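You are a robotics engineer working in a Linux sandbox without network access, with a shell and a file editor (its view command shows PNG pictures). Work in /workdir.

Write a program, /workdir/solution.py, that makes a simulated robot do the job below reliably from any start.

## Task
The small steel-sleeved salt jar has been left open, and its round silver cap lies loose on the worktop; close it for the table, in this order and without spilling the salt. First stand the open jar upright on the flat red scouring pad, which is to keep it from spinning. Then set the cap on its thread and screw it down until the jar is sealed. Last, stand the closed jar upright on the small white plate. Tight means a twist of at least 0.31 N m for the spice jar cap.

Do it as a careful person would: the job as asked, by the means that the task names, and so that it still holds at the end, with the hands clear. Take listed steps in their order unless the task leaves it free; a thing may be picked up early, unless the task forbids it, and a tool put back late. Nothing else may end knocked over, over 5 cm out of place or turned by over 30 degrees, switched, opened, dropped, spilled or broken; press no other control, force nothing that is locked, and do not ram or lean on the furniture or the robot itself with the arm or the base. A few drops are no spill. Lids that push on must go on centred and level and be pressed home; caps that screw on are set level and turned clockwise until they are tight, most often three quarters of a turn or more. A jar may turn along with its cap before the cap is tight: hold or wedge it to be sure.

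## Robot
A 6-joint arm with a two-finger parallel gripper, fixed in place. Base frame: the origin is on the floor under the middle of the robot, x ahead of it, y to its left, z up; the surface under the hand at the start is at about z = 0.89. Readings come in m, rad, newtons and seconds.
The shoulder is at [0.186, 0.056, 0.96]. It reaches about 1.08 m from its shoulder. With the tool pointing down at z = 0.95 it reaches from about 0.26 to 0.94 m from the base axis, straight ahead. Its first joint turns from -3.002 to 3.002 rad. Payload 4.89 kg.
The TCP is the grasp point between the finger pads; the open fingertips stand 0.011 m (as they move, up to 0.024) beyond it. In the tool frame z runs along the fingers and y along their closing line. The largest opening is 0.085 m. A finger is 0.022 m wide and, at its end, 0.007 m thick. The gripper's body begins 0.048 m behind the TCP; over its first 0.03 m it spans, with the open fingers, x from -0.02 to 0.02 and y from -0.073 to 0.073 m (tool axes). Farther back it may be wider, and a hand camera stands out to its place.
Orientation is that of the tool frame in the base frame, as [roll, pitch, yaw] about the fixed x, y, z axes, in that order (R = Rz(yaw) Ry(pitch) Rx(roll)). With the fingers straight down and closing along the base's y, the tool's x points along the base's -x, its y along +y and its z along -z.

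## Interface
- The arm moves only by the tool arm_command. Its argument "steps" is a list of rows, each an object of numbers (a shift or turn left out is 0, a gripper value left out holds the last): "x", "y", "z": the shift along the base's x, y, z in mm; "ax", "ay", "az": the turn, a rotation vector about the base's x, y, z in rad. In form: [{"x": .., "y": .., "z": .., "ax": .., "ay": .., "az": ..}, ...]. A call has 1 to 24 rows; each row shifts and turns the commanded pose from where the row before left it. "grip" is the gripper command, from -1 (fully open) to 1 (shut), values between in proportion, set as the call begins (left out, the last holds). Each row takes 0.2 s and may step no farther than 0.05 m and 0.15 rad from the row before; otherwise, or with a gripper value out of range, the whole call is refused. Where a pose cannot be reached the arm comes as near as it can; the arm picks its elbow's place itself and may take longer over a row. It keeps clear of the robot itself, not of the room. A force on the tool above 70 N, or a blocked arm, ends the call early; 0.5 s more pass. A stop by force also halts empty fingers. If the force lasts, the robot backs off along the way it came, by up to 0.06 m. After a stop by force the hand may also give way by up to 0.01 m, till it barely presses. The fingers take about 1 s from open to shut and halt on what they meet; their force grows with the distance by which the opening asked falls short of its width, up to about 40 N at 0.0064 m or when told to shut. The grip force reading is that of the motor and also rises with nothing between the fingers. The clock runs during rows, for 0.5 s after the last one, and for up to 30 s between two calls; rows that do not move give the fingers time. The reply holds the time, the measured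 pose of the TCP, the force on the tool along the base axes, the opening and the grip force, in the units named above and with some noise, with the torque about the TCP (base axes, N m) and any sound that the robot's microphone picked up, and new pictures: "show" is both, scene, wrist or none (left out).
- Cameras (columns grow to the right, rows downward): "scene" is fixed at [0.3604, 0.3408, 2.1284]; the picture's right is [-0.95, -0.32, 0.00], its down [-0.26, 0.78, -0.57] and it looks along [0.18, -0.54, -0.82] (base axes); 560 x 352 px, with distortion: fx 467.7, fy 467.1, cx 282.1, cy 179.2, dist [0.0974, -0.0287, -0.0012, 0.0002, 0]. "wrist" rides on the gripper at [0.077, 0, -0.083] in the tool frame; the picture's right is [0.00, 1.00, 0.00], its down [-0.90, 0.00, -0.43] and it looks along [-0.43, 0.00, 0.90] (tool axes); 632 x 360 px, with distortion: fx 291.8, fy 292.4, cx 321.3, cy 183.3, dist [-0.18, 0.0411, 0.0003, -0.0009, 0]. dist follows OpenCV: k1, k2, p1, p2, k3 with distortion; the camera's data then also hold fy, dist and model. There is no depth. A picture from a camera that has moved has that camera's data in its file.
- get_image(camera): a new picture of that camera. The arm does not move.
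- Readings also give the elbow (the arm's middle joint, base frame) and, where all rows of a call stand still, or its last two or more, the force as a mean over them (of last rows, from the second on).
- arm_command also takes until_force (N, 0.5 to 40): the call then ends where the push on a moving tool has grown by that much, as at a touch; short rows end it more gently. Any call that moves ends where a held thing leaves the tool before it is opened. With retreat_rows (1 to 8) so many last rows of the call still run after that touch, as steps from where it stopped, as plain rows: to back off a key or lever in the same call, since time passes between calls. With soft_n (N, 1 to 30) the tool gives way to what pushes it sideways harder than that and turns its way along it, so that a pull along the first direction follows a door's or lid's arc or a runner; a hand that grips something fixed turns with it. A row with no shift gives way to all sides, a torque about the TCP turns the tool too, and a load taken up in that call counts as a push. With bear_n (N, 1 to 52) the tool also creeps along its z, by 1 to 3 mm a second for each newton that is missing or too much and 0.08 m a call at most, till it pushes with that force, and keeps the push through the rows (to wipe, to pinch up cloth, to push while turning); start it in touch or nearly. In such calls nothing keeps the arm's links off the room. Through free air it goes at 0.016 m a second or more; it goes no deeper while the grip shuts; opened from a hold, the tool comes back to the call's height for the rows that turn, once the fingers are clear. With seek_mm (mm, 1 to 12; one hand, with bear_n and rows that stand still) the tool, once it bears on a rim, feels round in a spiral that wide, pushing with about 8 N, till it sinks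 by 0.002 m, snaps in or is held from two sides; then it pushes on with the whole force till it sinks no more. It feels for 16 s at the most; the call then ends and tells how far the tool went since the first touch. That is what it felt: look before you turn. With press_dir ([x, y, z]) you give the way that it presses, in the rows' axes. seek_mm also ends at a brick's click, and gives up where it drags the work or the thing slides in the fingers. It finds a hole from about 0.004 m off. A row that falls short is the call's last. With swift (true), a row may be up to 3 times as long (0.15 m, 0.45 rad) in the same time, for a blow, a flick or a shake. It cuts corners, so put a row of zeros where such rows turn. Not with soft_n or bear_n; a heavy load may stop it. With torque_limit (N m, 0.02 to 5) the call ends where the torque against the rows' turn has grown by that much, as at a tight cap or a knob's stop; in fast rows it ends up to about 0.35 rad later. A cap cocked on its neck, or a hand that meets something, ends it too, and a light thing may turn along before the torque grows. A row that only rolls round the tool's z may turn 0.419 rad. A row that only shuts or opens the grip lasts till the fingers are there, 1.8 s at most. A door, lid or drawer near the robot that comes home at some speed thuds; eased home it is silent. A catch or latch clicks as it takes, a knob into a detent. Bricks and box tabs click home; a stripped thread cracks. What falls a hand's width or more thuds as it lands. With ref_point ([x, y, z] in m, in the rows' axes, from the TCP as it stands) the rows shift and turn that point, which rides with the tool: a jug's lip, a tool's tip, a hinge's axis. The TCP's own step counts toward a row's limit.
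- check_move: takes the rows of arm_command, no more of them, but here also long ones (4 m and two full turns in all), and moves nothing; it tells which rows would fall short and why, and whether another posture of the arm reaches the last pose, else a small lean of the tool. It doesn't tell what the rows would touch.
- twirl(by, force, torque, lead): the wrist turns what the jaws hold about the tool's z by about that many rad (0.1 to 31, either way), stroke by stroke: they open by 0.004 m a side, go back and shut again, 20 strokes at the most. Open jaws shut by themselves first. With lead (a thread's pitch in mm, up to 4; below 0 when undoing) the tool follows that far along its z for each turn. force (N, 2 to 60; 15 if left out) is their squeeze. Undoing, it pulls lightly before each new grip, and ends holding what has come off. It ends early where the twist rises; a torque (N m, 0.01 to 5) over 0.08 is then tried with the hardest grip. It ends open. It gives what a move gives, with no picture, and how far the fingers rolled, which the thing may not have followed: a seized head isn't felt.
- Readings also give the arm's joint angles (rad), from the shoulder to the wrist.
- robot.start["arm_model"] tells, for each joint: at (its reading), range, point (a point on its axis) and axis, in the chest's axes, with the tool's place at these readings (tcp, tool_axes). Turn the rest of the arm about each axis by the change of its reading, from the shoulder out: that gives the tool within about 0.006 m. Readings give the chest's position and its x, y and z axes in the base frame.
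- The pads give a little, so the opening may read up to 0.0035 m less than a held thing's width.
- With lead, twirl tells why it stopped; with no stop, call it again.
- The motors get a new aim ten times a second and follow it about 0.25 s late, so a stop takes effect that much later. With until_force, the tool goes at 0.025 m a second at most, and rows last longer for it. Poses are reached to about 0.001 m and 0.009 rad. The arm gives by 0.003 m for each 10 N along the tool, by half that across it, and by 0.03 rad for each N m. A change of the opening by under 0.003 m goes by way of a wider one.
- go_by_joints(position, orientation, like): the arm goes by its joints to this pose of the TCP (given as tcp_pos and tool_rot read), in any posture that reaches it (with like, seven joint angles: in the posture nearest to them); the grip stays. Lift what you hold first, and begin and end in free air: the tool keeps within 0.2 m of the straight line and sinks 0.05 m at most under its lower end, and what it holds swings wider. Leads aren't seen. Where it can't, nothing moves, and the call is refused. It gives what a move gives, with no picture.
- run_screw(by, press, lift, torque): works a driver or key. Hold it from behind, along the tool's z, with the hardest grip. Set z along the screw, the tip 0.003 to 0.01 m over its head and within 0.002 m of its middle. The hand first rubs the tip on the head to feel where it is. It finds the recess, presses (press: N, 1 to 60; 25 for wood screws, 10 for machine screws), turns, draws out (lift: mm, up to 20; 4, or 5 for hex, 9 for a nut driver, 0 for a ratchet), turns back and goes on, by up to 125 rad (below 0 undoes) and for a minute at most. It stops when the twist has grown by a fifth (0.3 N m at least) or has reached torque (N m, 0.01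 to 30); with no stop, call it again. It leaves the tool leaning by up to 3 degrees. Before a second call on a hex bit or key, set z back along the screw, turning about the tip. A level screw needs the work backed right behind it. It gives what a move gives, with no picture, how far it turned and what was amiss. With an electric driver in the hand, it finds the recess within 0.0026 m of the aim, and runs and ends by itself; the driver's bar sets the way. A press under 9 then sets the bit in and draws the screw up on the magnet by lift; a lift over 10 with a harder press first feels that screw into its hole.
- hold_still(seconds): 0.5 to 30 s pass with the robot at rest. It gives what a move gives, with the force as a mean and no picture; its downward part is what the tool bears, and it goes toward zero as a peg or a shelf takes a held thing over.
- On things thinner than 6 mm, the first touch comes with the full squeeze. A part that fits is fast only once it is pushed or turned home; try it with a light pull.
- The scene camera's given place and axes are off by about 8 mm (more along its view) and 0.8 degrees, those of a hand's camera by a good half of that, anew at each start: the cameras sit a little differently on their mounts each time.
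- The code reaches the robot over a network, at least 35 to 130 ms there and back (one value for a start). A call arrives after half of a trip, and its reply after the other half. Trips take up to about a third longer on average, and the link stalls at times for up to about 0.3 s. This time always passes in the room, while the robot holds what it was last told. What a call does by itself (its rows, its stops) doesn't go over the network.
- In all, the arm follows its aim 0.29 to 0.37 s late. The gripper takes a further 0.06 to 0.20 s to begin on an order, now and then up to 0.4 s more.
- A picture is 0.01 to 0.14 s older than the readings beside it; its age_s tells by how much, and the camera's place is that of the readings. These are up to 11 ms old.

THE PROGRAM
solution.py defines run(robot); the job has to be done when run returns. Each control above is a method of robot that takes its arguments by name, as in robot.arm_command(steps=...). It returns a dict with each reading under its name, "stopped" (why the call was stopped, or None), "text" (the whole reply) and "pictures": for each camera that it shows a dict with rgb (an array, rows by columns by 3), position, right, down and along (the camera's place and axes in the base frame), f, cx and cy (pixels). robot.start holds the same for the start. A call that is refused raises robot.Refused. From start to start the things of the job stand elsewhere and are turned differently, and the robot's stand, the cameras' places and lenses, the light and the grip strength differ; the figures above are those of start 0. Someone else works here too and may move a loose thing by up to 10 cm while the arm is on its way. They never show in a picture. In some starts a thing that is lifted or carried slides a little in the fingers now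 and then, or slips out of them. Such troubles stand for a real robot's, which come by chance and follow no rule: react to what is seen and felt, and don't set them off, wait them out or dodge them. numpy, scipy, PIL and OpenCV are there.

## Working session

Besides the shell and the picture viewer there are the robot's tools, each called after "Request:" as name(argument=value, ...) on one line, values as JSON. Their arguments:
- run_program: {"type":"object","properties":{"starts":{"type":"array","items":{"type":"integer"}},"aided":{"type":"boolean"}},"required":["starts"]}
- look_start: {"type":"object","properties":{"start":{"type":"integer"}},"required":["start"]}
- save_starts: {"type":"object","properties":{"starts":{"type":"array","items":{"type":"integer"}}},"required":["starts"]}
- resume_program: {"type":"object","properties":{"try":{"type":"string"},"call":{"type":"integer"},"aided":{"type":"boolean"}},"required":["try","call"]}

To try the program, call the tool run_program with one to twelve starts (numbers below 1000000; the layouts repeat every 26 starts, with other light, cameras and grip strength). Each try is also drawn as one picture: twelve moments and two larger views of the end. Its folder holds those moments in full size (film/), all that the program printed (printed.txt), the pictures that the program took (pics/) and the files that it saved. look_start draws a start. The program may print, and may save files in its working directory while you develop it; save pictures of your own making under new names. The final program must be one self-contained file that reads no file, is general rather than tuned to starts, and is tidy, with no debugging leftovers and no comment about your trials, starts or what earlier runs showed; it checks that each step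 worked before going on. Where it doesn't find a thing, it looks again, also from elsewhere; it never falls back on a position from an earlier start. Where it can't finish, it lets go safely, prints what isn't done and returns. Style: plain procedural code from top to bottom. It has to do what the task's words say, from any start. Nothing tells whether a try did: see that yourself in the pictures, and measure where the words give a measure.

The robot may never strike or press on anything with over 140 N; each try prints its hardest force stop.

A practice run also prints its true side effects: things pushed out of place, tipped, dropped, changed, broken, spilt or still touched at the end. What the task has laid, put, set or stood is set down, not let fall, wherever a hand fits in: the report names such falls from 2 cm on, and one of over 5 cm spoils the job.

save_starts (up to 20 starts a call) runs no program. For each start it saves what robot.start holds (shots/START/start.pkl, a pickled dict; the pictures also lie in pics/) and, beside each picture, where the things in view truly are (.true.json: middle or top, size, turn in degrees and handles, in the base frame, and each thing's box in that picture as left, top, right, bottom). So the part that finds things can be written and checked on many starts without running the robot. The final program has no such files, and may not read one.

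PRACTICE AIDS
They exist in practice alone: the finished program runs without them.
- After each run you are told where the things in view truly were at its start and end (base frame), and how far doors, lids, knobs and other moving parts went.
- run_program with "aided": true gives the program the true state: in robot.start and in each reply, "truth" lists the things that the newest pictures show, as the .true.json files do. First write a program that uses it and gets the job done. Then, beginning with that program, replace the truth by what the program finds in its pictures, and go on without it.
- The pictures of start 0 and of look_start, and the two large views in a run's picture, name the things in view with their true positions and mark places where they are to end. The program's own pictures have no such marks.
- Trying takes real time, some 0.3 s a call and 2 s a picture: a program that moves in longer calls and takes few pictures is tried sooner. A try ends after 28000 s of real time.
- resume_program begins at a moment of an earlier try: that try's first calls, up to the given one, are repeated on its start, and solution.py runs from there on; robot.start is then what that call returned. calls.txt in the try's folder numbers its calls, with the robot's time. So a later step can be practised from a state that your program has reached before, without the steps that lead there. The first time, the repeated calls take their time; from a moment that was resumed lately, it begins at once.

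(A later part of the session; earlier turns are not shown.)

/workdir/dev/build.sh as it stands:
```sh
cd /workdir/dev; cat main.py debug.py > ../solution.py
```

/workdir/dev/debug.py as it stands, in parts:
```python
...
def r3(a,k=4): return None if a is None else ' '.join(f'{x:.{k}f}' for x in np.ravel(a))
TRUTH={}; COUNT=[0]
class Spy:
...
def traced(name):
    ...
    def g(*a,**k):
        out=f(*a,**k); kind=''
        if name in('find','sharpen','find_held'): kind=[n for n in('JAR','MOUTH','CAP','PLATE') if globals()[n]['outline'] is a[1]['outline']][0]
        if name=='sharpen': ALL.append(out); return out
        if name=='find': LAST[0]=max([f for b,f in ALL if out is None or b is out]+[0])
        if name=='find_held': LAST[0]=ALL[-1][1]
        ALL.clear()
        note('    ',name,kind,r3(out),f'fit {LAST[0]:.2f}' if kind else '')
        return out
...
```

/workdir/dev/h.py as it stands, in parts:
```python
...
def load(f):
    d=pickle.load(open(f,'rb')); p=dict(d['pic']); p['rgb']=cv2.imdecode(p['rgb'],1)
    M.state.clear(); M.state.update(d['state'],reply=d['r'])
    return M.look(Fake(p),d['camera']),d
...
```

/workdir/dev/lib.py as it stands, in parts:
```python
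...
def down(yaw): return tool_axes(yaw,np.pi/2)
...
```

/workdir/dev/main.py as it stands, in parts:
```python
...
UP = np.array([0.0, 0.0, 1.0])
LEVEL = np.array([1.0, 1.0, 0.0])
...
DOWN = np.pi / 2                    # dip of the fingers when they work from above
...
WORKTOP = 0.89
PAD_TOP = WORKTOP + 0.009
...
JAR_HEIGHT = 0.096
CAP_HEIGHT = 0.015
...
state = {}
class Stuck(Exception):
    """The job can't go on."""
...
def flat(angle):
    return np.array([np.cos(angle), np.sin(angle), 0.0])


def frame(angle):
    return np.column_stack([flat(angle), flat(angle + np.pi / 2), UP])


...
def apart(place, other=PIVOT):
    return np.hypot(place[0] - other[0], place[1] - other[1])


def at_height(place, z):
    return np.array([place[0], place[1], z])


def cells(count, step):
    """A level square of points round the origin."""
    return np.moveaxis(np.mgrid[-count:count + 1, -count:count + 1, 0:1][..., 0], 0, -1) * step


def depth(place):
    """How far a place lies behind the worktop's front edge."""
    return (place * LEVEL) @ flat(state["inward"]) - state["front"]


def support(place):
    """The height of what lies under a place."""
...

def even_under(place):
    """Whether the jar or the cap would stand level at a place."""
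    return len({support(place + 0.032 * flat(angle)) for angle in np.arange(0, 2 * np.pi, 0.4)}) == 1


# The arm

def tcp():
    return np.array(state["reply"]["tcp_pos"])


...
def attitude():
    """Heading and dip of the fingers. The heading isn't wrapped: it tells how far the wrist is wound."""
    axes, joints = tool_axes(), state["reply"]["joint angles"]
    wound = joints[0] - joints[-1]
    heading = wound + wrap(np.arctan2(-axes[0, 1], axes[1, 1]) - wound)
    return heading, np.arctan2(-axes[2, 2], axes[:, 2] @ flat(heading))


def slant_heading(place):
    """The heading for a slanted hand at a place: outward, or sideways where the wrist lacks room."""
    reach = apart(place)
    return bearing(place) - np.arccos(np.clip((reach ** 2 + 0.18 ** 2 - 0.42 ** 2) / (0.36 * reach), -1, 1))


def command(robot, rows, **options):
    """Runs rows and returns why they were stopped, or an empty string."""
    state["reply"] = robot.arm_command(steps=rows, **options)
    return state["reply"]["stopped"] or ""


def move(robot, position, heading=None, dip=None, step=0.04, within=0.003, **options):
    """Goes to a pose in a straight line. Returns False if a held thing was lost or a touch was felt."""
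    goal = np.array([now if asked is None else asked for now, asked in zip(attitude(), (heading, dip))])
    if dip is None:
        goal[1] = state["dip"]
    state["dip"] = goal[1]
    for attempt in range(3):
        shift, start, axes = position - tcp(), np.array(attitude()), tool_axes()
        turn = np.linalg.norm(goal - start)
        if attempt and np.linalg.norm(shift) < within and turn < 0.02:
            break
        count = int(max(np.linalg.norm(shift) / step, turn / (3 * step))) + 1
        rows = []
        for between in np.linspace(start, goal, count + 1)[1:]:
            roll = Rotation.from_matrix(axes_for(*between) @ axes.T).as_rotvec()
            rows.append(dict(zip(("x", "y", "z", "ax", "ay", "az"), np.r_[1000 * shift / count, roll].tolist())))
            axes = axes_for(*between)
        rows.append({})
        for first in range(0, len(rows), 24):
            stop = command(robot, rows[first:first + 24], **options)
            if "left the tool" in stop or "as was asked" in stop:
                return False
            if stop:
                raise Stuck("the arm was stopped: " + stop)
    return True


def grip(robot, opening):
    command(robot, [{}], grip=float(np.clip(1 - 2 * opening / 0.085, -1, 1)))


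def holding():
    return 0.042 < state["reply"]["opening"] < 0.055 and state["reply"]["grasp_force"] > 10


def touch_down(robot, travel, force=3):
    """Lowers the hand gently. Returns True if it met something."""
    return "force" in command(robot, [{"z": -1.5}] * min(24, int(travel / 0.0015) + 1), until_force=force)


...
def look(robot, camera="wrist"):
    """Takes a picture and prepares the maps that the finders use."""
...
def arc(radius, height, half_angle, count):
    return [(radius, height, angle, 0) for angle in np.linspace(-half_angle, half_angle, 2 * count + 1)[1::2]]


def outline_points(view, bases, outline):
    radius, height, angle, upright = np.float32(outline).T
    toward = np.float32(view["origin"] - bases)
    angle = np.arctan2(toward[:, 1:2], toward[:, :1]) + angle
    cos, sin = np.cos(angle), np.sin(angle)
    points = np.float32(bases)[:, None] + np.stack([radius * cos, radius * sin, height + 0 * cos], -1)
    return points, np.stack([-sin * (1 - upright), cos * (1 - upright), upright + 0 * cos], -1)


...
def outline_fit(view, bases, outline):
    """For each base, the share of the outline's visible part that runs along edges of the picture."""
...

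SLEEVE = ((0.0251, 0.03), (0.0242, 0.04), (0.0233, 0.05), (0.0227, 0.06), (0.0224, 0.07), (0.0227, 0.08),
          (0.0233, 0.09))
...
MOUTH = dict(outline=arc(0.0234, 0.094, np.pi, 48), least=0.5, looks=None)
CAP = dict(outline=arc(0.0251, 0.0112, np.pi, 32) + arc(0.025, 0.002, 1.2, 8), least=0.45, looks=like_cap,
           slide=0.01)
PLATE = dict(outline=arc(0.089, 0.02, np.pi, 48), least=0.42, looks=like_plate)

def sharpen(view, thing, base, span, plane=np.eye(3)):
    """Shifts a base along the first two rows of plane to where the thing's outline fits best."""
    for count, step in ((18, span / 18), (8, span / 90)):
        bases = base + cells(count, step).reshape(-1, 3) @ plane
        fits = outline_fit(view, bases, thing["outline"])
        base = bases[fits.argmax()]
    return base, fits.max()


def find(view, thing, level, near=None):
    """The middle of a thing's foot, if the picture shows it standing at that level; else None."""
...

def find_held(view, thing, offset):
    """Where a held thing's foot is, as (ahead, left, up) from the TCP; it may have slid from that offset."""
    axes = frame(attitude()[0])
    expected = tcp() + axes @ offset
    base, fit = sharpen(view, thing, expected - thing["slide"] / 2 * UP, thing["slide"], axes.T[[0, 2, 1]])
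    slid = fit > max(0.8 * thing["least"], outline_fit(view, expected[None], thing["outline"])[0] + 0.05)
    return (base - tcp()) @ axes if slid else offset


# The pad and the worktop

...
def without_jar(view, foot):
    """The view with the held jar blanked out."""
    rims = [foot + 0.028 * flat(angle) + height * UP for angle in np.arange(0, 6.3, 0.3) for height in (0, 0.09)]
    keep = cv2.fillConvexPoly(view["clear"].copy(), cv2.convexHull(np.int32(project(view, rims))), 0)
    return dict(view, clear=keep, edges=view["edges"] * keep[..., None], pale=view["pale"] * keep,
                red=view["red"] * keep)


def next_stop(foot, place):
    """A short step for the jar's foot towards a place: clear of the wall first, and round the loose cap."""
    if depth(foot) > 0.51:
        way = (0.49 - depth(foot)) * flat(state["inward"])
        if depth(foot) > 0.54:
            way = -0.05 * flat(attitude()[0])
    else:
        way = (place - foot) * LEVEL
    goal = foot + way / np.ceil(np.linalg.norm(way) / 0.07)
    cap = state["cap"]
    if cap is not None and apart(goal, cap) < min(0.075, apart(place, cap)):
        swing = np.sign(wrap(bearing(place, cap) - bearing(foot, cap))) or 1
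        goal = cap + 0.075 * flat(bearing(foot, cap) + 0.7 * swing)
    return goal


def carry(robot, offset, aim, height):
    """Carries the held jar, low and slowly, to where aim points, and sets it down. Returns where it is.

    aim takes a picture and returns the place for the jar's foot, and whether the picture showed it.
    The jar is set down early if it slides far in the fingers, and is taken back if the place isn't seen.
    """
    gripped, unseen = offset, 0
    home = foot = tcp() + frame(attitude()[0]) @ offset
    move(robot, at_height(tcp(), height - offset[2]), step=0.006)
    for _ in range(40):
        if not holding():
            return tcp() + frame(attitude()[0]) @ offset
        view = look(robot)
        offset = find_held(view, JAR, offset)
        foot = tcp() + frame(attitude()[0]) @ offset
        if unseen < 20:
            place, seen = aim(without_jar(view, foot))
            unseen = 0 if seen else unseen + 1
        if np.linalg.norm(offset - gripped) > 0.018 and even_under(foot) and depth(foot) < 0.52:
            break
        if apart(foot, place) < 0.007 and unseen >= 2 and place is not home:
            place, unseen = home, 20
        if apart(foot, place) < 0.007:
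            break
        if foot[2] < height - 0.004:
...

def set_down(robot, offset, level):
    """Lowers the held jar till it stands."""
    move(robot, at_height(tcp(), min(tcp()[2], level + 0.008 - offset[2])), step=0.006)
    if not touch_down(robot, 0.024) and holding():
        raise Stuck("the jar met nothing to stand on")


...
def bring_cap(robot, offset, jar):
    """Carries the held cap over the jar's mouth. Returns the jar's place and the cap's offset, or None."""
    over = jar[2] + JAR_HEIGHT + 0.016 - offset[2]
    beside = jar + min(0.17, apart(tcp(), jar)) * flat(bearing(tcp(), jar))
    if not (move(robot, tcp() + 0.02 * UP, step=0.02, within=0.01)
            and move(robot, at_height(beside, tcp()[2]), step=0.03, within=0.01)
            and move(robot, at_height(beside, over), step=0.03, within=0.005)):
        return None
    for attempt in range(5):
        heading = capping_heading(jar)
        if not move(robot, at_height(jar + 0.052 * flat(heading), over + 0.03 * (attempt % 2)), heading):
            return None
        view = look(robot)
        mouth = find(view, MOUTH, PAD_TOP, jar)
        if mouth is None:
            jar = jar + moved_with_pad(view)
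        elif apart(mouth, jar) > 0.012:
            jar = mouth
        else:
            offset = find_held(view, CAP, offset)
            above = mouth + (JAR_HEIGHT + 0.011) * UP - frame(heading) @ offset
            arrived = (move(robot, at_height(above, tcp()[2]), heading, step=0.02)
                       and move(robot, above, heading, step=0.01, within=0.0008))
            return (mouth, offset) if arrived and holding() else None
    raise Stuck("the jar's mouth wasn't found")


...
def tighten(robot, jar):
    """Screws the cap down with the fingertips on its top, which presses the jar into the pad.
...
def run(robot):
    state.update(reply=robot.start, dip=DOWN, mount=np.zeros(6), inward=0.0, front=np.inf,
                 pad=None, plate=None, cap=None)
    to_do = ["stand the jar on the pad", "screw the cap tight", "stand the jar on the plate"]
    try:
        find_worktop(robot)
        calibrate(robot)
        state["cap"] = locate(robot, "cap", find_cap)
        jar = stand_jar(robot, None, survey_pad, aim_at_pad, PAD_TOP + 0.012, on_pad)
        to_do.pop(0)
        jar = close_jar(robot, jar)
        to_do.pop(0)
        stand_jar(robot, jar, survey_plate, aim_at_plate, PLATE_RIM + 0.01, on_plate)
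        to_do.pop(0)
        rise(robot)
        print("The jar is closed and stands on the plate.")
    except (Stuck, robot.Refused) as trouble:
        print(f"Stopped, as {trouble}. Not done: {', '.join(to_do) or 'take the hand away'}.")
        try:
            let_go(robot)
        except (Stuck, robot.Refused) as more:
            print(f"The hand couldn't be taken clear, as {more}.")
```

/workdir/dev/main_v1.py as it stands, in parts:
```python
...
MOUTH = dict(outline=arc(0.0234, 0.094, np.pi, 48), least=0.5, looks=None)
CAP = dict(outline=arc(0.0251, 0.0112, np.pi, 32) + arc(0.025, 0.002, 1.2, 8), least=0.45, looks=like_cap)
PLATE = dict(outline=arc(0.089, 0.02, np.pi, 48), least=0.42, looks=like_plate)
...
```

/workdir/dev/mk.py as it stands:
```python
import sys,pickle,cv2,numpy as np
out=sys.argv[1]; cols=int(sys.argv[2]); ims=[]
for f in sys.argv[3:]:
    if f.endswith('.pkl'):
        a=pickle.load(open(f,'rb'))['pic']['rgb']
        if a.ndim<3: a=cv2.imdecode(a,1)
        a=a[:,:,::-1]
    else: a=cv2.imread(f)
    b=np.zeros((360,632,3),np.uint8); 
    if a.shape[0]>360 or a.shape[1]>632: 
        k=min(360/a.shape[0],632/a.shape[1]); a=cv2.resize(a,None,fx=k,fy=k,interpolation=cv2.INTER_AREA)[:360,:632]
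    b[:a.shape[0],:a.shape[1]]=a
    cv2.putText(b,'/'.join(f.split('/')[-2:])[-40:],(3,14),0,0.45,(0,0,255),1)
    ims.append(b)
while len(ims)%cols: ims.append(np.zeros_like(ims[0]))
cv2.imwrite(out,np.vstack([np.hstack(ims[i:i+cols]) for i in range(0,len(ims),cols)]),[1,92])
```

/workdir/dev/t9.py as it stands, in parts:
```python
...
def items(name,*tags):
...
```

```bash
cd /workdir/dev && cat > ed.py <<'EOF'
s=open('/workdir/dev/main.py').read()
def rep(a,b,n=1):
    global s
    assert s.count(a)==n,(s.count(a),a)
    s=s.replace(a,b)
def block(start,end,new):
    global s
    assert s.count(start)==1,(s.count(start),start)
    i=s.index(start); j=s.index(end,i); s=s[:i]+new+s[j:]
def save(): open('/workdir/dev/main.py','w').write(s)
EOF
python - <<'EOF'
from ed import *
block('SLEEVE = (','MOUTH = ','''LOW_SLEEVE = arc(0.0253, 0.026, 1.1, 14) + sides((0.0251, 0.03), (0.0242, 0.04), (0.0233, 0.05), (0.0227, 0.06))
HIGH_SLEEVE = arc(0.0234, 0.094, 1.1, 6) + sides((0.0224, 0.07), (0.0227, 0.08), (0.0233, 0.09))
JAR = dict(outline=LOW_SLEEVE + HIGH_SLEEVE, least=0.44, looks=like_salt_jar)
''')
rep('''looks=like_cap,
           slide=0.01)''','looks=like_cap)')
rep('''def outline_points(''','''def sides(*profile):
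    return [(radius, height, angle, 1) for radius, height in profile for angle in (-1.43, 1.43)]


def outline_points(''')
rep('''def sharpen(view, thing, base, span, plane=np.eye(3)):
    """Shifts a base along the first two rows of plane to where the thing's outline fits best."""''','''def sharpen(view, thing, base, span):
    """Shifts a base to where the thing's outline fits best."""''')
rep("cells(count, step).reshape(-1, 3) @ plane","cells(count, step).reshape(-1, 3)")
block('def find_held(','# The pad and the worktop','''def find_held(view, outline, offset, slide):
    """Where a held thing's foot is, as (ahead, left, up) from the TCP; it may have slid down from that offset."""
    offsets = offset - np.arange(-0.003, slide, 0.0005)[:, None] * UP
    fits = outline_fit(view, held_at(offsets), outline)
    return offsets[fits.argmax()] if fits.max() > 0.33 else offset


''')
rep('''def touch_down(''','''def held_at(offset):
    """The place that lies at (ahead, left, up) from the TCP."""
    return tcp() + offset @ frame(attitude()[0]).T


def touch_down(''')
rep('''            if stop:
                raise Stuck("the arm was stopped: " + stop)
''','''            if stop:
                raise Stuck("the arm was stopped: " + stop)
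            if np.linalg.norm(state["reply"]["ft_force"]) > 12:
                return False
''')
block('def next_stop(','def set_down(','''def next_stop(foot, place):
    """A short step of the jar's foot towards a place, first away from the things along the wall."""
    way = (place - foot) * LEVEL if depth(foot) < 0.51 else (0.49 - depth(foot)) * flat(state["inward"])
    return foot + way / np.ceil(np.linalg.norm(way) / 0.07)


def carry(robot, offset, aim, height):
    """Carries the held jar, low and slowly, to where aim points, and sets it down. Returns where it is.

    aim takes a picture and returns the place for the jar's foot, and whether the picture showed it.
    The jar is set down early if it slides far in the fingers, and is taken back if the place isn't seen.
    """
    gripped, home, unseen, going_back = offset, held_at(offset), 0, False
    move(robot, at_height(tcp(), height - offset[2]), step=0.006)
    if depth(home) > 0.5:
        move(robot, tcp() - 0.04 * flat(attitude()[0]), step=0.008, until_force=1.5)
    for _ in range(40):
        if not holding():
            return held_at(offset)
        view = look(robot)
        offset = find_held(view, LOW_SLEEVE, offset, 0.035)
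        foot = held_at(offset)
        place, seen = (home, True) if going_back else aim(without_jar(view, foot))
        unseen = 0 if seen else unseen + 1
        if apart(foot, place) < 0.005:
            if unseen < 2:
                break
            going_back = True
        elif offset[2] < gripped[2] - 0.016 and room_to_stand(foot):
            break
        elif foot[2] < height - 0.005:
            move(robot, at_height(tcp(), height - offset[2]), step=0.006)
        else:
            goal = at_height(next_stop(foot, place), height)
            heading = slant_heading(goal)
            if not move(robot, goal - frame(heading) @ offset, heading, step=0.008, until_force=1.5):
                height += 0.005
    set_down(robot, offset, support(held_at(offset)))
    return held_at(offset)


''')
rep('''def even_under(place):
    """Whether the jar or the cap would stand level at a place."""
    return len({support(place + 0.032 * flat(angle)) for angle in np.arange(0, 2 * np.pi, 0.4)}) == 1
''','''def even_under(place):
    """Whether the jar or the cap would stand level at a place."""
    return len({support(place + 0.032 * flat(angle)) for angle in np.arange(0, 2 * np.pi, 0.4)}) == 1


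def room_to_stand(place):
    """Whether the jar may be stood at a place on its way."""
    return even_under(place) and depth(place) < 0.52 and (state["cap"] is None or apart(place, state["cap"]) > 0.12)
''')
rep("offset = find_held(view, CAP, offset)",'offset = find_held(view, CAP["outline"], offset, 0.012)')
rep("aim_at_pad, PAD_TOP + 0.012, on_pad)","aim_at_pad, WORKTOP + CAP_HEIGHT + 0.009, on_pad)")
save()
d=open('debug.py').read()
d=d.replace("if name in('find','sharpen','find_held'): kind=","if name=='find_held': kind='JAR' if a[1] is LOW_SLEEVE else 'CAP'\n        if name in('find','sharpen'): kind=")
d=d.replace("LAST[0]=ALL[-1][1]","LAST[0]=outline_fit(a[0],held_at(out)[None],a[1])[0]")
open('debug.py','w').write(d)
EOF
sh build.sh; cd ..; python -c "import solution"; grep -n "start_thread\|bring_cap" runs/016_start0/log.txt | cut -c1-120; grep -n "" runs/016_start0/calls.txt | awk '$2>90 && $2<106' | head -20
```

```text
119:90.3 bring_cap.m n3 | 0.5899 -0.1307 0.9335 | 1.573 1.569 | F -0.1 -0.6 -0.4 Tz 0.01 w 0.0506 g 38.9 q7 -2.063 
120:91.7 bring_cap.m n4 | 0.6274 -0.2037 0.9331 | 1.573 1.575 | F -0.3 -0.6 0.0 Tz 0.01 w 0.0506 g 38.8 q7 -2.14 
121:93.4 bring_cap.m n5 | 0.6281 -0.2028 1.0342 | 1.573 1.573 | F 0.2 -1.0 0.3 Tz 0.0 w 0.0506 g 39.1 q7 -2.138 
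122:95.0 bring_cap.m n5 | 0.7051 -0.3032 1.0351 | 1.573 1.566 | F -0.3 0.2 -0.3 Tz 0.0 w 0.0506 g 39.5 q7 -2.203 
124:  pic 29 bring_cap wrist
127:97.1 bring_cap.m n4 | 0.7059 -0.3535 1.0350 | 1.564 1.574 | F 0.5 0.4 1.0 Tz 0.01 w 0.0506 g 39.1 q7 -2.248 
128:98.2 bring_cap.m n2 | 0.7064 -0.3545 1.0289 | 1.573 1.569 | F -0.5 -0.5 -0.3 Tz 0.04 w 0.0506 g 38.9 q7 -2.255 
129:99.2 bring_cap.m n2 | 0.7058 -0.3531 1.0303 | 1.573 1.574 | F -0.5 -0.4 -0.4 Tz -0.01 w 0.0506 g 39.2 q7 -2.257 
130:100.3 bring_cap.m n2 | 0.7063 -0.3541 1.0291 | 1.573 1.566 | F -1.0 -0.8 -0.5 Tz -0.04 w 0.0506 g 39.2 q7 -2.258 
131:102.2 start_thread.t n14 | 0.7062 -0.3541 1.0215 | 1.573 1.567 | F -0.3 -0.4 0.1 Tz 0.03 w 0.0506 g 39.3 q7 -2.258 s
132:107.7 start_thread n24 | 0.7061 -0.3561 1.0181 | -1.529 1.568 | F 0.0 0.0 5.9 Tz 0.0 w 0.0506 g 39.2 q7 0.841 
133:109.3 start_thread.g n1 | 0.7063 -0.3561 1.0184 | -1.531 1.569 | F 0.6 0.6 -0.5 Tz 0.04 w 0.0659 g 0.0 q7 0.843 
64:64 90.3 s arm_command
65:65 91.7 s arm_command
66:66 93.4 s arm_command
67:67 95.0 s arm_command
68:68 95.1 s get_image
69:69 97.1 s arm_command
70:70 98.2 s arm_command
71:71 99.2 s arm_command
72:72 100.3 s arm_command
73:73 102.2 s arm_command
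```

```bash
cd /workdir/dev && cat > mkexp.py <<'EOF'
import sys,pickle,numpy as np
d=pickle.load(open(sys.argv[1],'rb'))
st={k:(v.tolist() if isinstance(v,np.ndarray) else None if v is None else float(v)) for k,v in d['state'].items()}
src=open('/workdir/dev/main.py').read()+open('/workdir/dev/debug.py').read()
src+=f"\nST={st!r}\n"+open(sys.argv[2]).read()+'''
def run(robot):
    robot=Spy(robot); state.update({k:np.array(v) if isinstance(v,list) else v for k,v in ST.items()},reply=robot.start)
    try: exp(robot)
    except Exception: print(traceback.format_exc()[-1200:])
'''
open('/workdir/solution.py','w').write(src)
EOF
cat > e1.py <<'EOF'
def tr(robot,tag):
    look(robot); print(tag,*[(n,TRUTH[n]['centre'],TRUTH[n]['yaw'],TRUTH[n]['tilt']) for n in('jar','cap')],r3(tcp()))
def exp(robot):
    v=look(robot); mouth=find(v,MOUTH,PAD_TOP,np.array([0.706,-0.354,0.9])); h=attitude()[0]
    off=np.array([0,0,-0.0236]); above=mouth+(JAR_HEIGHT+0.011)*UP-off
    move(robot,at_height(above,tcp()[2]),h,step=0.02)
    for dx in(0.008,0.006,0.004,0.003,0.002,0.0):
        move(robot,above+[dx,0,0],h,step=0.01,within=0.0008); touch_down(robot,0.02); z=tcp()[2]
        command(robot,[{}]*4,bear_n=8)
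        print(dx,r3(tcp()-above),f'touch {z-above[2]:.4f}',r3(state['reply']['ft_force'],1),r3(state['reply']['wrist_torque'],2))
        command(robot,[{'z':6}]*2)
    move(robot,above+[0.005,0,0],h,step=0.01,within=0.0008); touch_down(robot,0.02)
    command(robot,[{}]+[{'az':-0.135}]*23,bear_n=8,torque_limit=0.3,ref_point=[0,0,0]); tr(robot,'turned')
    grip(robot,0.066); tr(robot,'released')
    print(tighten(robot,mouth)); tr(robot,'end')
EOF
python mkexp.py ../runs/016_start0/29_bring_cap.pkl e1.py
```

```text
(no output)
```

Request:
resume_program(try="016_start0", call=67, aided=true)

```text
start 0: the program ran to its end; ended at 174 s after 50 calls; force stops 0; side effects: none; picture: runs/017_start0/film.png
truly, at the start (base frame, m): rock salt jar middle [0.947, -0.09, 0.938], turned 13.0 degrees; scouring pad middle [0.709, -0.354, 0.895], turned 23.0 degrees; side plate middle [0.442, -0.584, 0.9], turned 27.0 degrees
truly, at the end (base frame, m): rock salt jar middle [0.714, -0.357, 0.947], turned -10.0 degrees; scouring pad middle [0.713, -0.355, 0.894], turned 23.0 degrees; side plate middle [0.442, -0.584, 0.9], turned 27.0 degrees; spice jar cap middle [0.714, -0.357, 1.003], turned -2.0 degrees; wooden spatula middle [0.845, -0.295, 1.285], turned -38.0 degrees; wide turner middle [0.846, -0.244, 1.32], turned -38.0 degrees; palm scrubber middle [0.836, -0.332, 1.36], turned -150.0 degrees; sesame mill middle [0.99, -0.307, 0.959], turned -90.0 degrees; cotton glove middle [0.835, -0.434, 1.342], its own corners [[0.781, -0.384, 1.339], [0.797, -0.415, 1.267], [0.872, -0.476, 1.265], [0.861, -0.447, 1.436]], 22% lying open; rubber glove middle [0.84, -0.55, 1.285], its own corners [[0.772, -0.511, 1.217], [0.775, -0.53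, 1.226], [0.899, -0.584, 1.149], [0.875, -0.558, 1.449]], 15% lying open; rubber glove middle [0.862, -0.537, 1.285], its own corners [[0.796, -0.494, 1.217], [0.827, -0.529, 1.448], [0.926, -0.562, 1.149], [0.905, -0.544, 1.234]], 16% lying open; narrow turner middle [0.844, -0.199, 1.327], turned -38.0 degrees; slotted wooden block middle [0.98, -0.475, 0.985], turned -90.0 degrees; pepper mill middle [0.99, -0.238, 0.959], turned -90.0 degrees; cotton glove middle [0.867, -0.43, 1.342], its own corners [[0.83, -0.388, 1.265], [0.841, -0.417, 1.436], [0.921, -0.48, 1.339], [0.905, -0.449, 1.267]], 23% lying open; spice jar cap middle [0.983, -0.183, 0.994], turned -90.0 degrees
truly, parts that move: sesame mill head turns from 0 (shut) to 360 (open) degrees: -0 at the start, -0 to -0 on the way, -0 at the end
0.008 0.0091 -0.0001 -0.0144 touch -0.0119 -0.5 -0.2 5.6 0.01 0.05 -0.03
0.006 0.0058 -0.0001 -0.0130 touch -0.0121 -0.6 0.0 7.1 0.01 0.10 0.01
0.004 0.0039 -0.0007 -0.0132 touch -0.0116 -0.6 1.1 6.2 -0.03 0.06 -0.02
0.003 0.0027 0.0004 -0.0097 touch -0.0090 0.2 0.2 7.2 0.15 0.18 -0.02
0.002 0.0016 -0.0007 -0.0095 touch -0.0080 -0.3 0.9 6.3 0.06 0.10 0.00
0.0 0.0006 0.0005 -0.0095 touch -0.0080 -0.5 0.1 5.3 -0.03 0.04 0.00
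turned ('jar', [0.712, -0.354, 0.945], -6.0, 0) ('cap', [0.712, -0.354, 1.002], 92.0, 0) 0.7116 -0.3543 1.0182
released ('jar', [0.712, -0.354, 0.947], -6.0, 0) ('cap', [0.712, -0.354, 1.004], 92.0, 0) 0.7118 -0.3542 1.0188
[ 0.714  -0.3553  0.899 ]
end ('jar', [0.714, -0.357, 0.947], -10.0, 0) ('cap', [0.714, -0.357, 1.003], -2.0, 0) 0.7140 -0.3553 1.0665
```

```bash
cd /workdir/dev && cat > e2.py <<'EOF'
def tr(robot,tag):
    look(robot); print(tag,*[(n,TRUTH[n]['centre'],TRUTH[n]['yaw'],TRUTH[n]['tilt']) for n in('jar','cap')],r3(tcp()))
def exp(robot):
    v=look(robot); mouth=find(v,MOUTH,PAD_TOP,np.array([0.706,-0.354,0.9])); h=attitude()[0]
    off=np.array([0,0,-0.0236]); above=mouth+(JAR_HEIGHT+0.011)*UP-off
    move(robot,at_height(above,tcp()[2]),h,step=0.02); tr(robot,'before')
    move(robot,above+[0.007,0,0],h,step=0.01,within=0.0008); touch_down(robot,0.02); tr(robot,'touch')
    command(robot,[{}]+[{'az':-0.135}]*23,bear_n=8,torque_limit=0.3,ref_point=[0,0,0]); tr(robot,'turned')
    grip(robot,0.066); tr(robot,'released')
    print(tighten(robot,mouth)); tr(robot,'end')
EOF
python mkexp.py ../runs/016_start0/29_bring_cap.pkl e2.py
```

```text
(no output)
```

Request:
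resume_program(try="016_start0", call=67, aided=true)

```text
start 0: the program ran to its end; ended at 135 s after 27 calls; force stops 0; side effects: none; picture: runs/018_start0/film.png
truly, at the start (base frame, m): rock salt jar middle [0.947, -0.09, 0.938], turned 13.0 degrees; scouring pad middle [0.709, -0.354, 0.895], turned 23.0 degrees; side plate middle [0.442, -0.584, 0.9], turned 27.0 degrees
truly, at the end (base frame, m): rock salt jar middle [0.708, -0.353, 0.947], turned -4.0 degrees; scouring pad middle [0.71, -0.353, 0.894], turned 23.0 degrees; side plate middle [0.442, -0.584, 0.9], turned 27.0 degrees; spice jar cap middle [0.716, -0.358, 1.002], turned 86.0 degrees; wooden spatula middle [0.845, -0.295, 1.285], turned -38.0 degrees; sesame mill head middle [0.99, -0.307, 1.053], turned to -0.0 degrees (shut 0.0, open 360.0); wide turner middle [0.846, -0.244, 1.32], turned -38.0 degrees; palm scrubber middle [0.836, -0.332, 1.36], turned -150.0 degrees; sesame mill middle [0.99, -0.307, 0.959], turned -90.0 degrees; cotton glove middle [0.835, -0.434, 1.342], its own corners [[0.781, -0.384, 1.339], [0.797, -0.415, 1.267], [0.872, -0.476, 1.265], [0.861, -0.447, 1.436]], 22% lying open; rubber glove middle [0.84, -0.55, 1.285], its own corners [[0.772, -0.511, 1.217], [0.775, -0.53, 1.226], [0.899, -0.584, 1.149], [0.875, -0.558, 1.449]], 15% lying open; rubber glove middle [0.862, -0.537, 1.285], its own corners [[0.796, -0.494, 1.217], [0.827, -0.529, 1.448], [0.926, -0.562, 1.149], [0.905, -0.544, 1.234]], 16% lying open; slotted wooden block middle [0.98, -0.475, 0.985], turned -90.0 degrees; narrow turner middle [0.844, -0.199, 1.327], turned -38.0 degrees; pepper mill middle [0.99, -0.238, 0.959], turned -90.0 degrees; cotton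 glove middle [0.867, -0.43, 1.342], its own corners [[0.83, -0.388, 1.265], [0.841, -0.417, 1.436], [0.921, -0.48, 1.339], [0.905, -0.449, 1.267]], 23% lying open
truly, parts that move: sesame mill head turns from 0 (shut) to 360 (open) degrees: -0 at the start, -0 to -0 on the way, -0 at the end
before ('jar', [0.706, -0.354, 0.947], 3.0, 0) ('cap', [0.705, -0.354, 1.019], -90.0, 0) 0.7054 -0.3545 1.0347
touch ('jar', [0.706, -0.354, 0.946], 3.0, 0) ('cap', [0.713, -0.355, 1.002], -90.0, 0) 0.7126 -0.3544 1.0179
turned ('jar', [0.706, -0.352, 0.943], -2.0, 0) ('cap', [0.712, -0.355, 0.999], 93.0, 0) 0.7123 -0.3551 1.0148
released ('jar', [0.706, -0.353, 0.947], -2.0, 0) ('cap', [0.713, -0.355, 1.002], 93.0, 0) 0.7125 -0.3550 1.0171
[ 0.714  -0.3576  0.899 ]
end ('jar', [0.708, -0.353, 0.947], -4.0, 0) ('cap', [0.716, -0.358, 1.002], 86.0, 0) 0.7140 -0.3576 1.0625
```

```bash
cd /workdir && grep -v "  pic\|    T" runs/018_start0/log.txt | cut -c1-175 | sed -n 5,40p
```

```text
100.4 exp.m n2 | 0.7126 -0.3550 1.0298 | 1.573 1.575 | F -0.7 -0.6 0.8 Tz 0.01 w 0.0504 g 39.5 q7 -2.251 
103.2 exp.t n14 | 0.7126 -0.3544 1.0179 | 1.573 1.575 | F 0.5 -0.5 0.9 Tz 0.0 w 0.0504 g 39.3 q7 -2.251 stopped in row 11: the force on the tool changed by as much as was ask
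108.7 exp n24 | 0.7123 -0.3551 1.0148 | -1.522 1.565 | F -1.5 -0.3 7.3 Tz 0.02 w 0.0504 g 38.8 q7 0.843 
111.3 exp.g n1 | 0.7125 -0.3550 1.0171 | -1.524 1.567 | F -0.1 -0.4 -0.4 Tz 0.02 w 0.0661 g 0.0 q7 0.845 
112.7 tighten.m n3 | 0.7125 -0.3550 1.0478 | -1.524 1.576 | F 0.3 -0.7 -0.6 Tz 0.03 w 0.0661 g 0.0 q7 0.843 
113.8 tighten.m n2 | 0.7123 -0.3551 1.0538 | -1.524 1.568 | F 0.5 -0.5 0.6 Tz -0.04 w 0.0661 g 0.1 q7 0.845 
119.2 tighten.m n24 | 0.7054 -0.3547 1.0536 | 1.266 1.573 | F -1.1 -0.2 0.6 Tz 0.03 w 0.0661 g 0.1 q7 -1.951 
120.1 tighten.m n1 | 0.7054 -0.3547 1.0537 | 1.264 1.573 | F -0.1 -0.4 -0.4 Tz 0.01 w 0.0661 g 0.0 q7 -1.95 
     find CAP 0.7116 -0.3562 0.9960 fit 0.76
122.0 tighten.g n1 | 0.7054 -0.3547 1.0536 | 1.264 1.573 | F 0.1 0.9 0.3 Tz -0.04 w 0.0297 g 0.0 q7 -1.95 
123.3 tighten.m n3 | 0.7111 -0.3561 1.0413 | 1.273 1.572 | F 0.3 -0.1 0.7 Tz -0.04 w 0.0297 g 0.0 q7 -1.953 
125.7 tighten.t n12 | 0.7113 -0.3557 1.0324 | 1.273 1.572 | F -0.5 0.3 1.5 Tz -0.02 w 0.0297 g 0.1 q7 -1.953 stopped in row 9: the force on the tool changed by as much as was 
127.4 press_and_turn n5 | 0.7114 -0.3561 1.0276 | 1.273 1.576 | F -2.3 2.6 42.1 Tz -0.01 w 0.0318 g 6.2 q7 -1.953 
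128.5 press_and_turn n24 | 0.7133 -0.3575 1.0299 | 1.174 1.574 | F 0.9 0.0 6.6 Tz -0.07 w 0.0295 g 1.2 q7 -1.854 stopped in row 3: the torque grew by the amount asked; the com
130.2 press_and_turn n5 | 0.7127 -0.3573 1.0274 | 1.175 1.576 | F -2.2 1.5 45.2 Tz -0.01 w 0.0314 g 9.3 q7 -1.855 
131.2 press_and_turn n8 | 0.7141 -0.3580 1.0299 | 1.158 1.575 | F -0.7 0.7 6.8 Tz -0.01 w 0.0292 g 1.3 q7 -1.84 stopped in row 3: the torque grew by the amount asked; the comm
133.1 tighten n3 | 0.7140 -0.3576 1.0625 | 1.158 1.576 | F 0.1 0.5 0.1 Tz -0.03 w 0.03 g 0.0 q7 -1.838 
134.5 tighten.g n1 | 0.7140 -0.3576 1.0625 | 1.158 1.576 | F -0.1 -0.3 0.2 Tz 0.0 w 0.0659 g 0.1 q7 -1.838 
```

```bash
cd /workdir && python dev/mk.py /tmp/a.jpg 3 runs/016_start0/*_bring_cap.pkl runs/016_start0/*_tighten.pkl runs/018_start0/*_tighten.pkl runs/016_start13/*_bring_cap.pkl runs/016_start13/*_tighten.pkl  $(ls runs/016_start13/*_take_cap.pkl | head -1)
```

```text
(no output)
```

View /tmp/a.jpg

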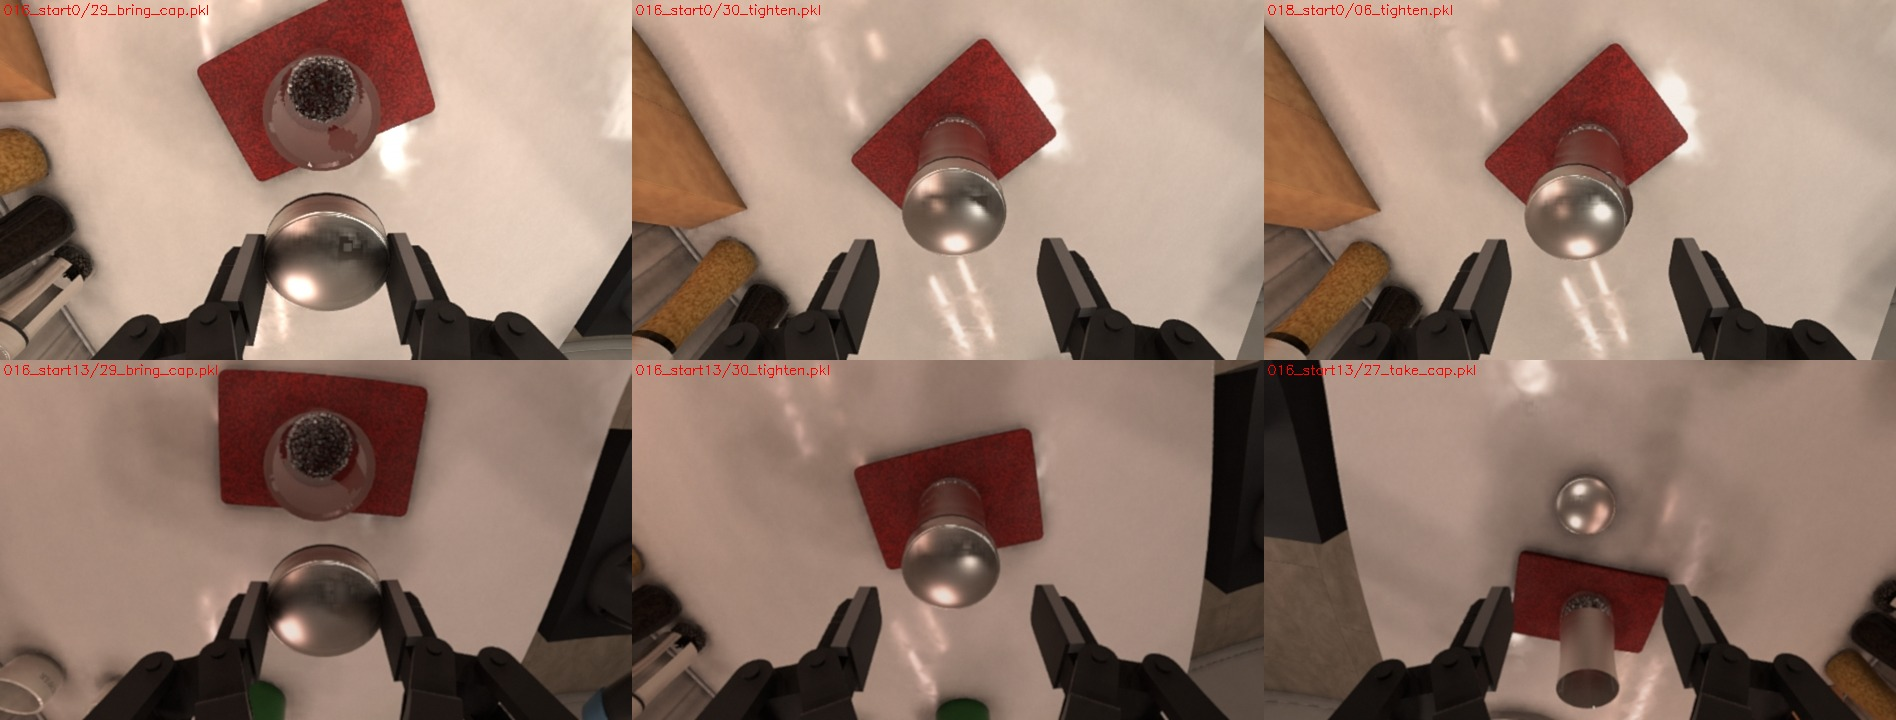

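```bash
cd /workdir/dev && cat > e3.py <<'EOF'
def tr(robot,tag):
    look(robot); print(tag,*[(n,TRUTH[n]['centre'],TRUTH[n]['yaw'],TRUTH[n]['tilt']) for n in('jar','cap')],r3(tcp()))
def exp(robot):
    v=look(robot); mouth=find(v,MOUTH,PAD_TOP,np.array([0.706,-0.354,0.9])); h=attitude()[0]
    off=np.array([0,0,-0.0236]); above=mouth+(JAR_HEIGHT+0.011)*UP-off
    t=np.radians(10)
    move(robot,at_height(above,tcp()[2]),h,step=0.02); tr(robot,'before')
    move(robot,above-0.02*np.sin(t)*flat(h)+0.003*UP,h,DOWN-t,step=0.01,within=0.0008); touch_down(robot,0.02); tr(robot,'touch')
    command(robot,[{}]+[{'az':-0.135}]*23,bear_n=8,torque_limit=0.3,ref_point=(0.02*np.sin(t)*flat(h)).tolist()); tr(robot,'turned')
    grip(robot,0.066); tr(robot,'released')
    print(tighten(robot,mouth)); tr(robot,'end')
EOF
python mkexp.py ../runs/016_start0/29_bring_cap.pkl e3.py
```

```text
(no output)
```

Request:
resume_program(try="016_start0", call=67, aided=true)

```text
start 0: the program ran to its end; ended at 156 s after 36 calls; force stops 0; side effects: none; picture: runs/019_start0/film.png
truly, at the start (base frame, m): rock salt jar middle [0.947, -0.09, 0.938], turned 13.0 degrees; scouring pad middle [0.709, -0.354, 0.895], turned 23.0 degrees; side plate middle [0.442, -0.584, 0.9], turned 27.0 degrees
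truly, at the end (base frame, m): rock salt jar middle [0.709, -0.359, 0.947], turned -16.0 degrees; scouring pad middle [0.711, -0.355, 0.894], turned 23.0 degrees; side plate middle [0.442, -0.584, 0.9], turned 27.0 degrees; spice jar cap middle [0.709, -0.359, 1.003], turned -73.0 degrees; wooden spatula middle [0.845, -0.295, 1.285], turned -38.0 degrees; wide turner middle [0.846, -0.244, 1.32], turned -38.0 degrees; palm scrubber middle [0.836, -0.332, 1.36], turned -150.0 degrees; sesame mill middle [0.99, -0.307, 0.959], turned -90.0 degrees; cotton glove middle [0.835, -0.434, 1.342], its own corners [[0.781, -0.384, 1.339], [0.797, -0.415, 1.267], [0.872, -0.476, 1.265], [0.861, -0.447, 1.436]], 22% lying open; rubber glove middle [0.84, -0.55, 1.285], its own corners [[0.772, -0.511, 1.217], [0.775, -0.53, 1.226], [0.899, -0.584, 1.149], [0.875, -0.558, 1.449]], 15% lying open; rubber glove middle [0.862, -0.537, 1.285], its own corners [[0.796, -0.494, 1.217], [0.827, -0.529, 1.448], [0.926, -0.562, 1.149], [0.905, -0.544, 1.234]], 16% lying open; narrow turner middle [0.844, -0.199, 1.327], turned -38.0 degrees; slotted wooden block middle [0.98, -0.475, 0.985], turned -90.0 degrees; cotton glove middle [0.867, -0.43, 1.342], its own corners [[0.83, -0.388, 1.265], [0.841, -0.417, 1.436], [0.921, -0.48, 1.339], [0.905, -0.449, 1.267]], 23% lying open; pepper mill middle [0.99, -0.238, 0.959], turned -90.0 degrees; spice jar cap middle [0.983, -0.183, 0.994], turned -90.0 degrees
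truly, parts that move: sesame mill head turns from 0 (shut) to 360 (open) degrees: -0 at the start, -0 to -0 on the way, -0 at the end
before ('jar', [0.706, -0.354, 0.947], 3.0, 0) ('cap', [0.706, -0.354, 1.019], -90.0, 0) 0.7056 -0.3545 1.0348
touch ('jar', [0.706, -0.354, 0.946], 3.0, 0) ('cap', [0.706, -0.356, 1.008], -90.0, 10) 0.7055 -0.3584 1.0245
turned ('jar', [0.706, -0.354, 0.945], -12.0, 0) ('cap', [0.706, -0.354, 1.003], 93.0, 0) 0.7060 -0.3511 1.0186
released ('jar', [0.706, -0.354, 0.947], -12.0, 0) ('cap', [0.706, -0.354, 1.005], 92.0, 0) 0.7061 -0.3511 1.0188
[ 0.7067 -0.3565  0.899 ]
end ('jar', [0.709, -0.359, 0.947], -16.0, 0) ('cap', [0.709, -0.359, 1.003], -73.0, 0) 0.7067 -0.3565 1.0660
```

```bash
cd /workdir && grep -v "  pic\|    T" runs/019_start0/log.txt | cut -c1-175 | sed -n 4,40p
```

```text
100.6 exp.m n2 | 0.7055 -0.3581 1.0323 | 1.574 1.395 | F 0.9 0.3 -0.9 Tz -0.03 w 0.0504 g 39.5 q7 -2.313 
102.8 exp.t n14 | 0.7055 -0.3584 1.0245 | 1.574 1.396 | F -0.9 -0.5 0.1 Tz 0.04 w 0.0504 g 39.4 q7 -2.314 stopped in row 8: the force on the tool changed by as much as was ask
108.5 exp n24 | 0.7060 -0.3511 1.0186 | -1.524 1.398 | F -2.1 0.2 8.6 Tz 0.06 w 0.0504 g 39.2 q7 0.88 
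110.3 exp.g n1 | 0.7061 -0.3511 1.0188 | -1.526 1.398 | F -0.9 0.5 -0.1 Tz 0.01 w 0.0658 g 0.0 q7 0.881 
111.8 tighten.m n4 | 0.7068 -0.3499 1.0491 | -1.526 1.566 | F -0.9 -0.5 -0.4 Tz 0.01 w 0.0658 g 0.0 q7 0.846 
112.9 tighten.m n2 | 0.7060 -0.3512 1.0545 | -1.526 1.576 | F 0.2 -1.0 -0.3 Tz -0.02 w 0.0658 g 0.1 q7 0.841 
118.4 tighten.m n24 | 0.7058 -0.3538 1.0550 | 1.273 1.567 | F 0.1 0.9 -0.3 Tz 0.03 w 0.0658 g 0.0 q7 -1.958 
119.2 tighten.m n1 | 0.7058 -0.3538 1.0549 | 1.271 1.568 | F 0.0 0.3 0.1 Tz 0.02 w 0.0658 g 0.0 q7 -1.955 
     find CAP 0.7054 -0.3544 0.9960 fit 0.76
121.3 tighten.g n1 | 0.7058 -0.3538 1.0549 | 1.271 1.568 | F -0.1 -0.4 -0.4 Tz 0.01 w 0.03 g 0.1 q7 -1.955 
122.6 tighten.m n3 | 0.7051 -0.3546 1.0403 | 1.271 1.568 | F -0.2 -1.0 0.1 Tz -0.01 w 0.03 g 0.1 q7 -1.957 
124.5 tighten.t n12 | 0.7047 -0.3546 1.0349 | 1.271 1.569 | F -0.8 -0.6 1.9 Tz -0.02 w 0.03 g 0.3 q7 -1.957 stopped in row 7: the force on the tool changed by as much as was a
126.2 press_and_turn n5 | 0.7044 -0.3546 1.0330 | 1.271 1.573 | F -2.1 2.7 42.1 Tz -0.02 w 0.0322 g 7.4 q7 -1.957 
131.8 press_and_turn n24 | 0.7057 -0.3555 1.0317 | -1.125 1.559 | F 1.6 0.6 45.9 Tz 0.09 w 0.0317 g 8.9 q7 0.44 
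132.8 tighten n3 | 0.7059 -0.3553 1.0327 | -1.130 1.564 | F 0.0 0.8 1.4 Tz 0.0 w 0.0317 g 0.2 q7 0.443 stopped in row 3: the held thing left the tool; the commanded pose is 
134.1 tighten.g n1 | 0.7062 -0.3552 1.0317 | -1.130 1.564 | F -0.5 0.0 -0.2 Tz 0.02 w 0.0661 g 0.1 q7 0.445 
135.4 tighten.m n3 | 0.7063 -0.3555 1.0548 | -1.130 1.573 | F -0.3 -0.1 -0.2 Tz 0.02 w 0.0661 g 0.1 q7 0.443 
140.4 tighten.m n22 | 0.7059 -0.3534 1.0542 | 1.273 1.571 | F 0.0 0.4 0.6 Tz -0.01 w 0.0661 g 0.0 q7 -1.955 
     find CAP 0.7048 -0.3563 0.9960 fit 0.75
142.3 tighten.g n1 | 0.7059 -0.3534 1.0542 | 1.271 1.571 | F 0.1 -0.1 0.5 Tz 0.01 w 0.03 g 0.0 q7 -1.953 
143.6 tighten.m n3 | 0.7052 -0.3566 1.0411 | 1.271 1.566 | F -0.5 0.1 -0.1 Tz 0.02 w 0.03 g 0.1 q7 -1.96 
145.8 tighten.t n12 | 0.7050 -0.3564 1.0330 | 1.271 1.566 | F 0.4 0.7 0.5 Tz -0.03 w 0.03 g 0.0 q7 -1.96 stopped in row 8: the force on the tool changed by as much as was aske
148.1 press_and_turn n5 | 0.7051 -0.3565 1.0317 | 1.271 1.573 | F -2.2 3.1 43.9 Tz 0.02 w 0.0309 g 6.7 q7 -1.958 
149.9 press_and_turn n24 | 0.7065 -0.3573 1.0320 | 0.840 1.568 | F -0.6 0.3 3.4 Tz -0.02 w 0.0291 g 0.0 q7 -1.527 stopped in row 6: the torque grew by the amount asked; the co
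152.7 press_and_turn n5 | 0.7059 -0.3563 1.0311 | 0.838 1.571 | F -4.9 4.6 44.2 Tz -0.01 w 0.0306 g 8.1 q7 -1.525 
153.7 press_and_turn n8 | 0.7068 -0.3574 1.0323 | 0.824 1.567 | F -0.1 0.3 4.5 Tz 0.0 w 0.03 g 0.5 q7 -1.511 stopped in row 3: the torque grew by the amount asked; the command
155.0 tighten n3 | 0.7067 -0.3565 1.0659 | 0.822 1.567 | F 0.4 0.5 -0.1 Tz -0.03 w 0.03 g 0.1 q7 -1.51 
156.4 tighten.g n1 | 0.7067 -0.3565 1.0660 | 0.821 1.566 | F 0.1 0.1 0.4 Tz 0.02 w 0.0661 g 0.1 q7 -1.51 
```

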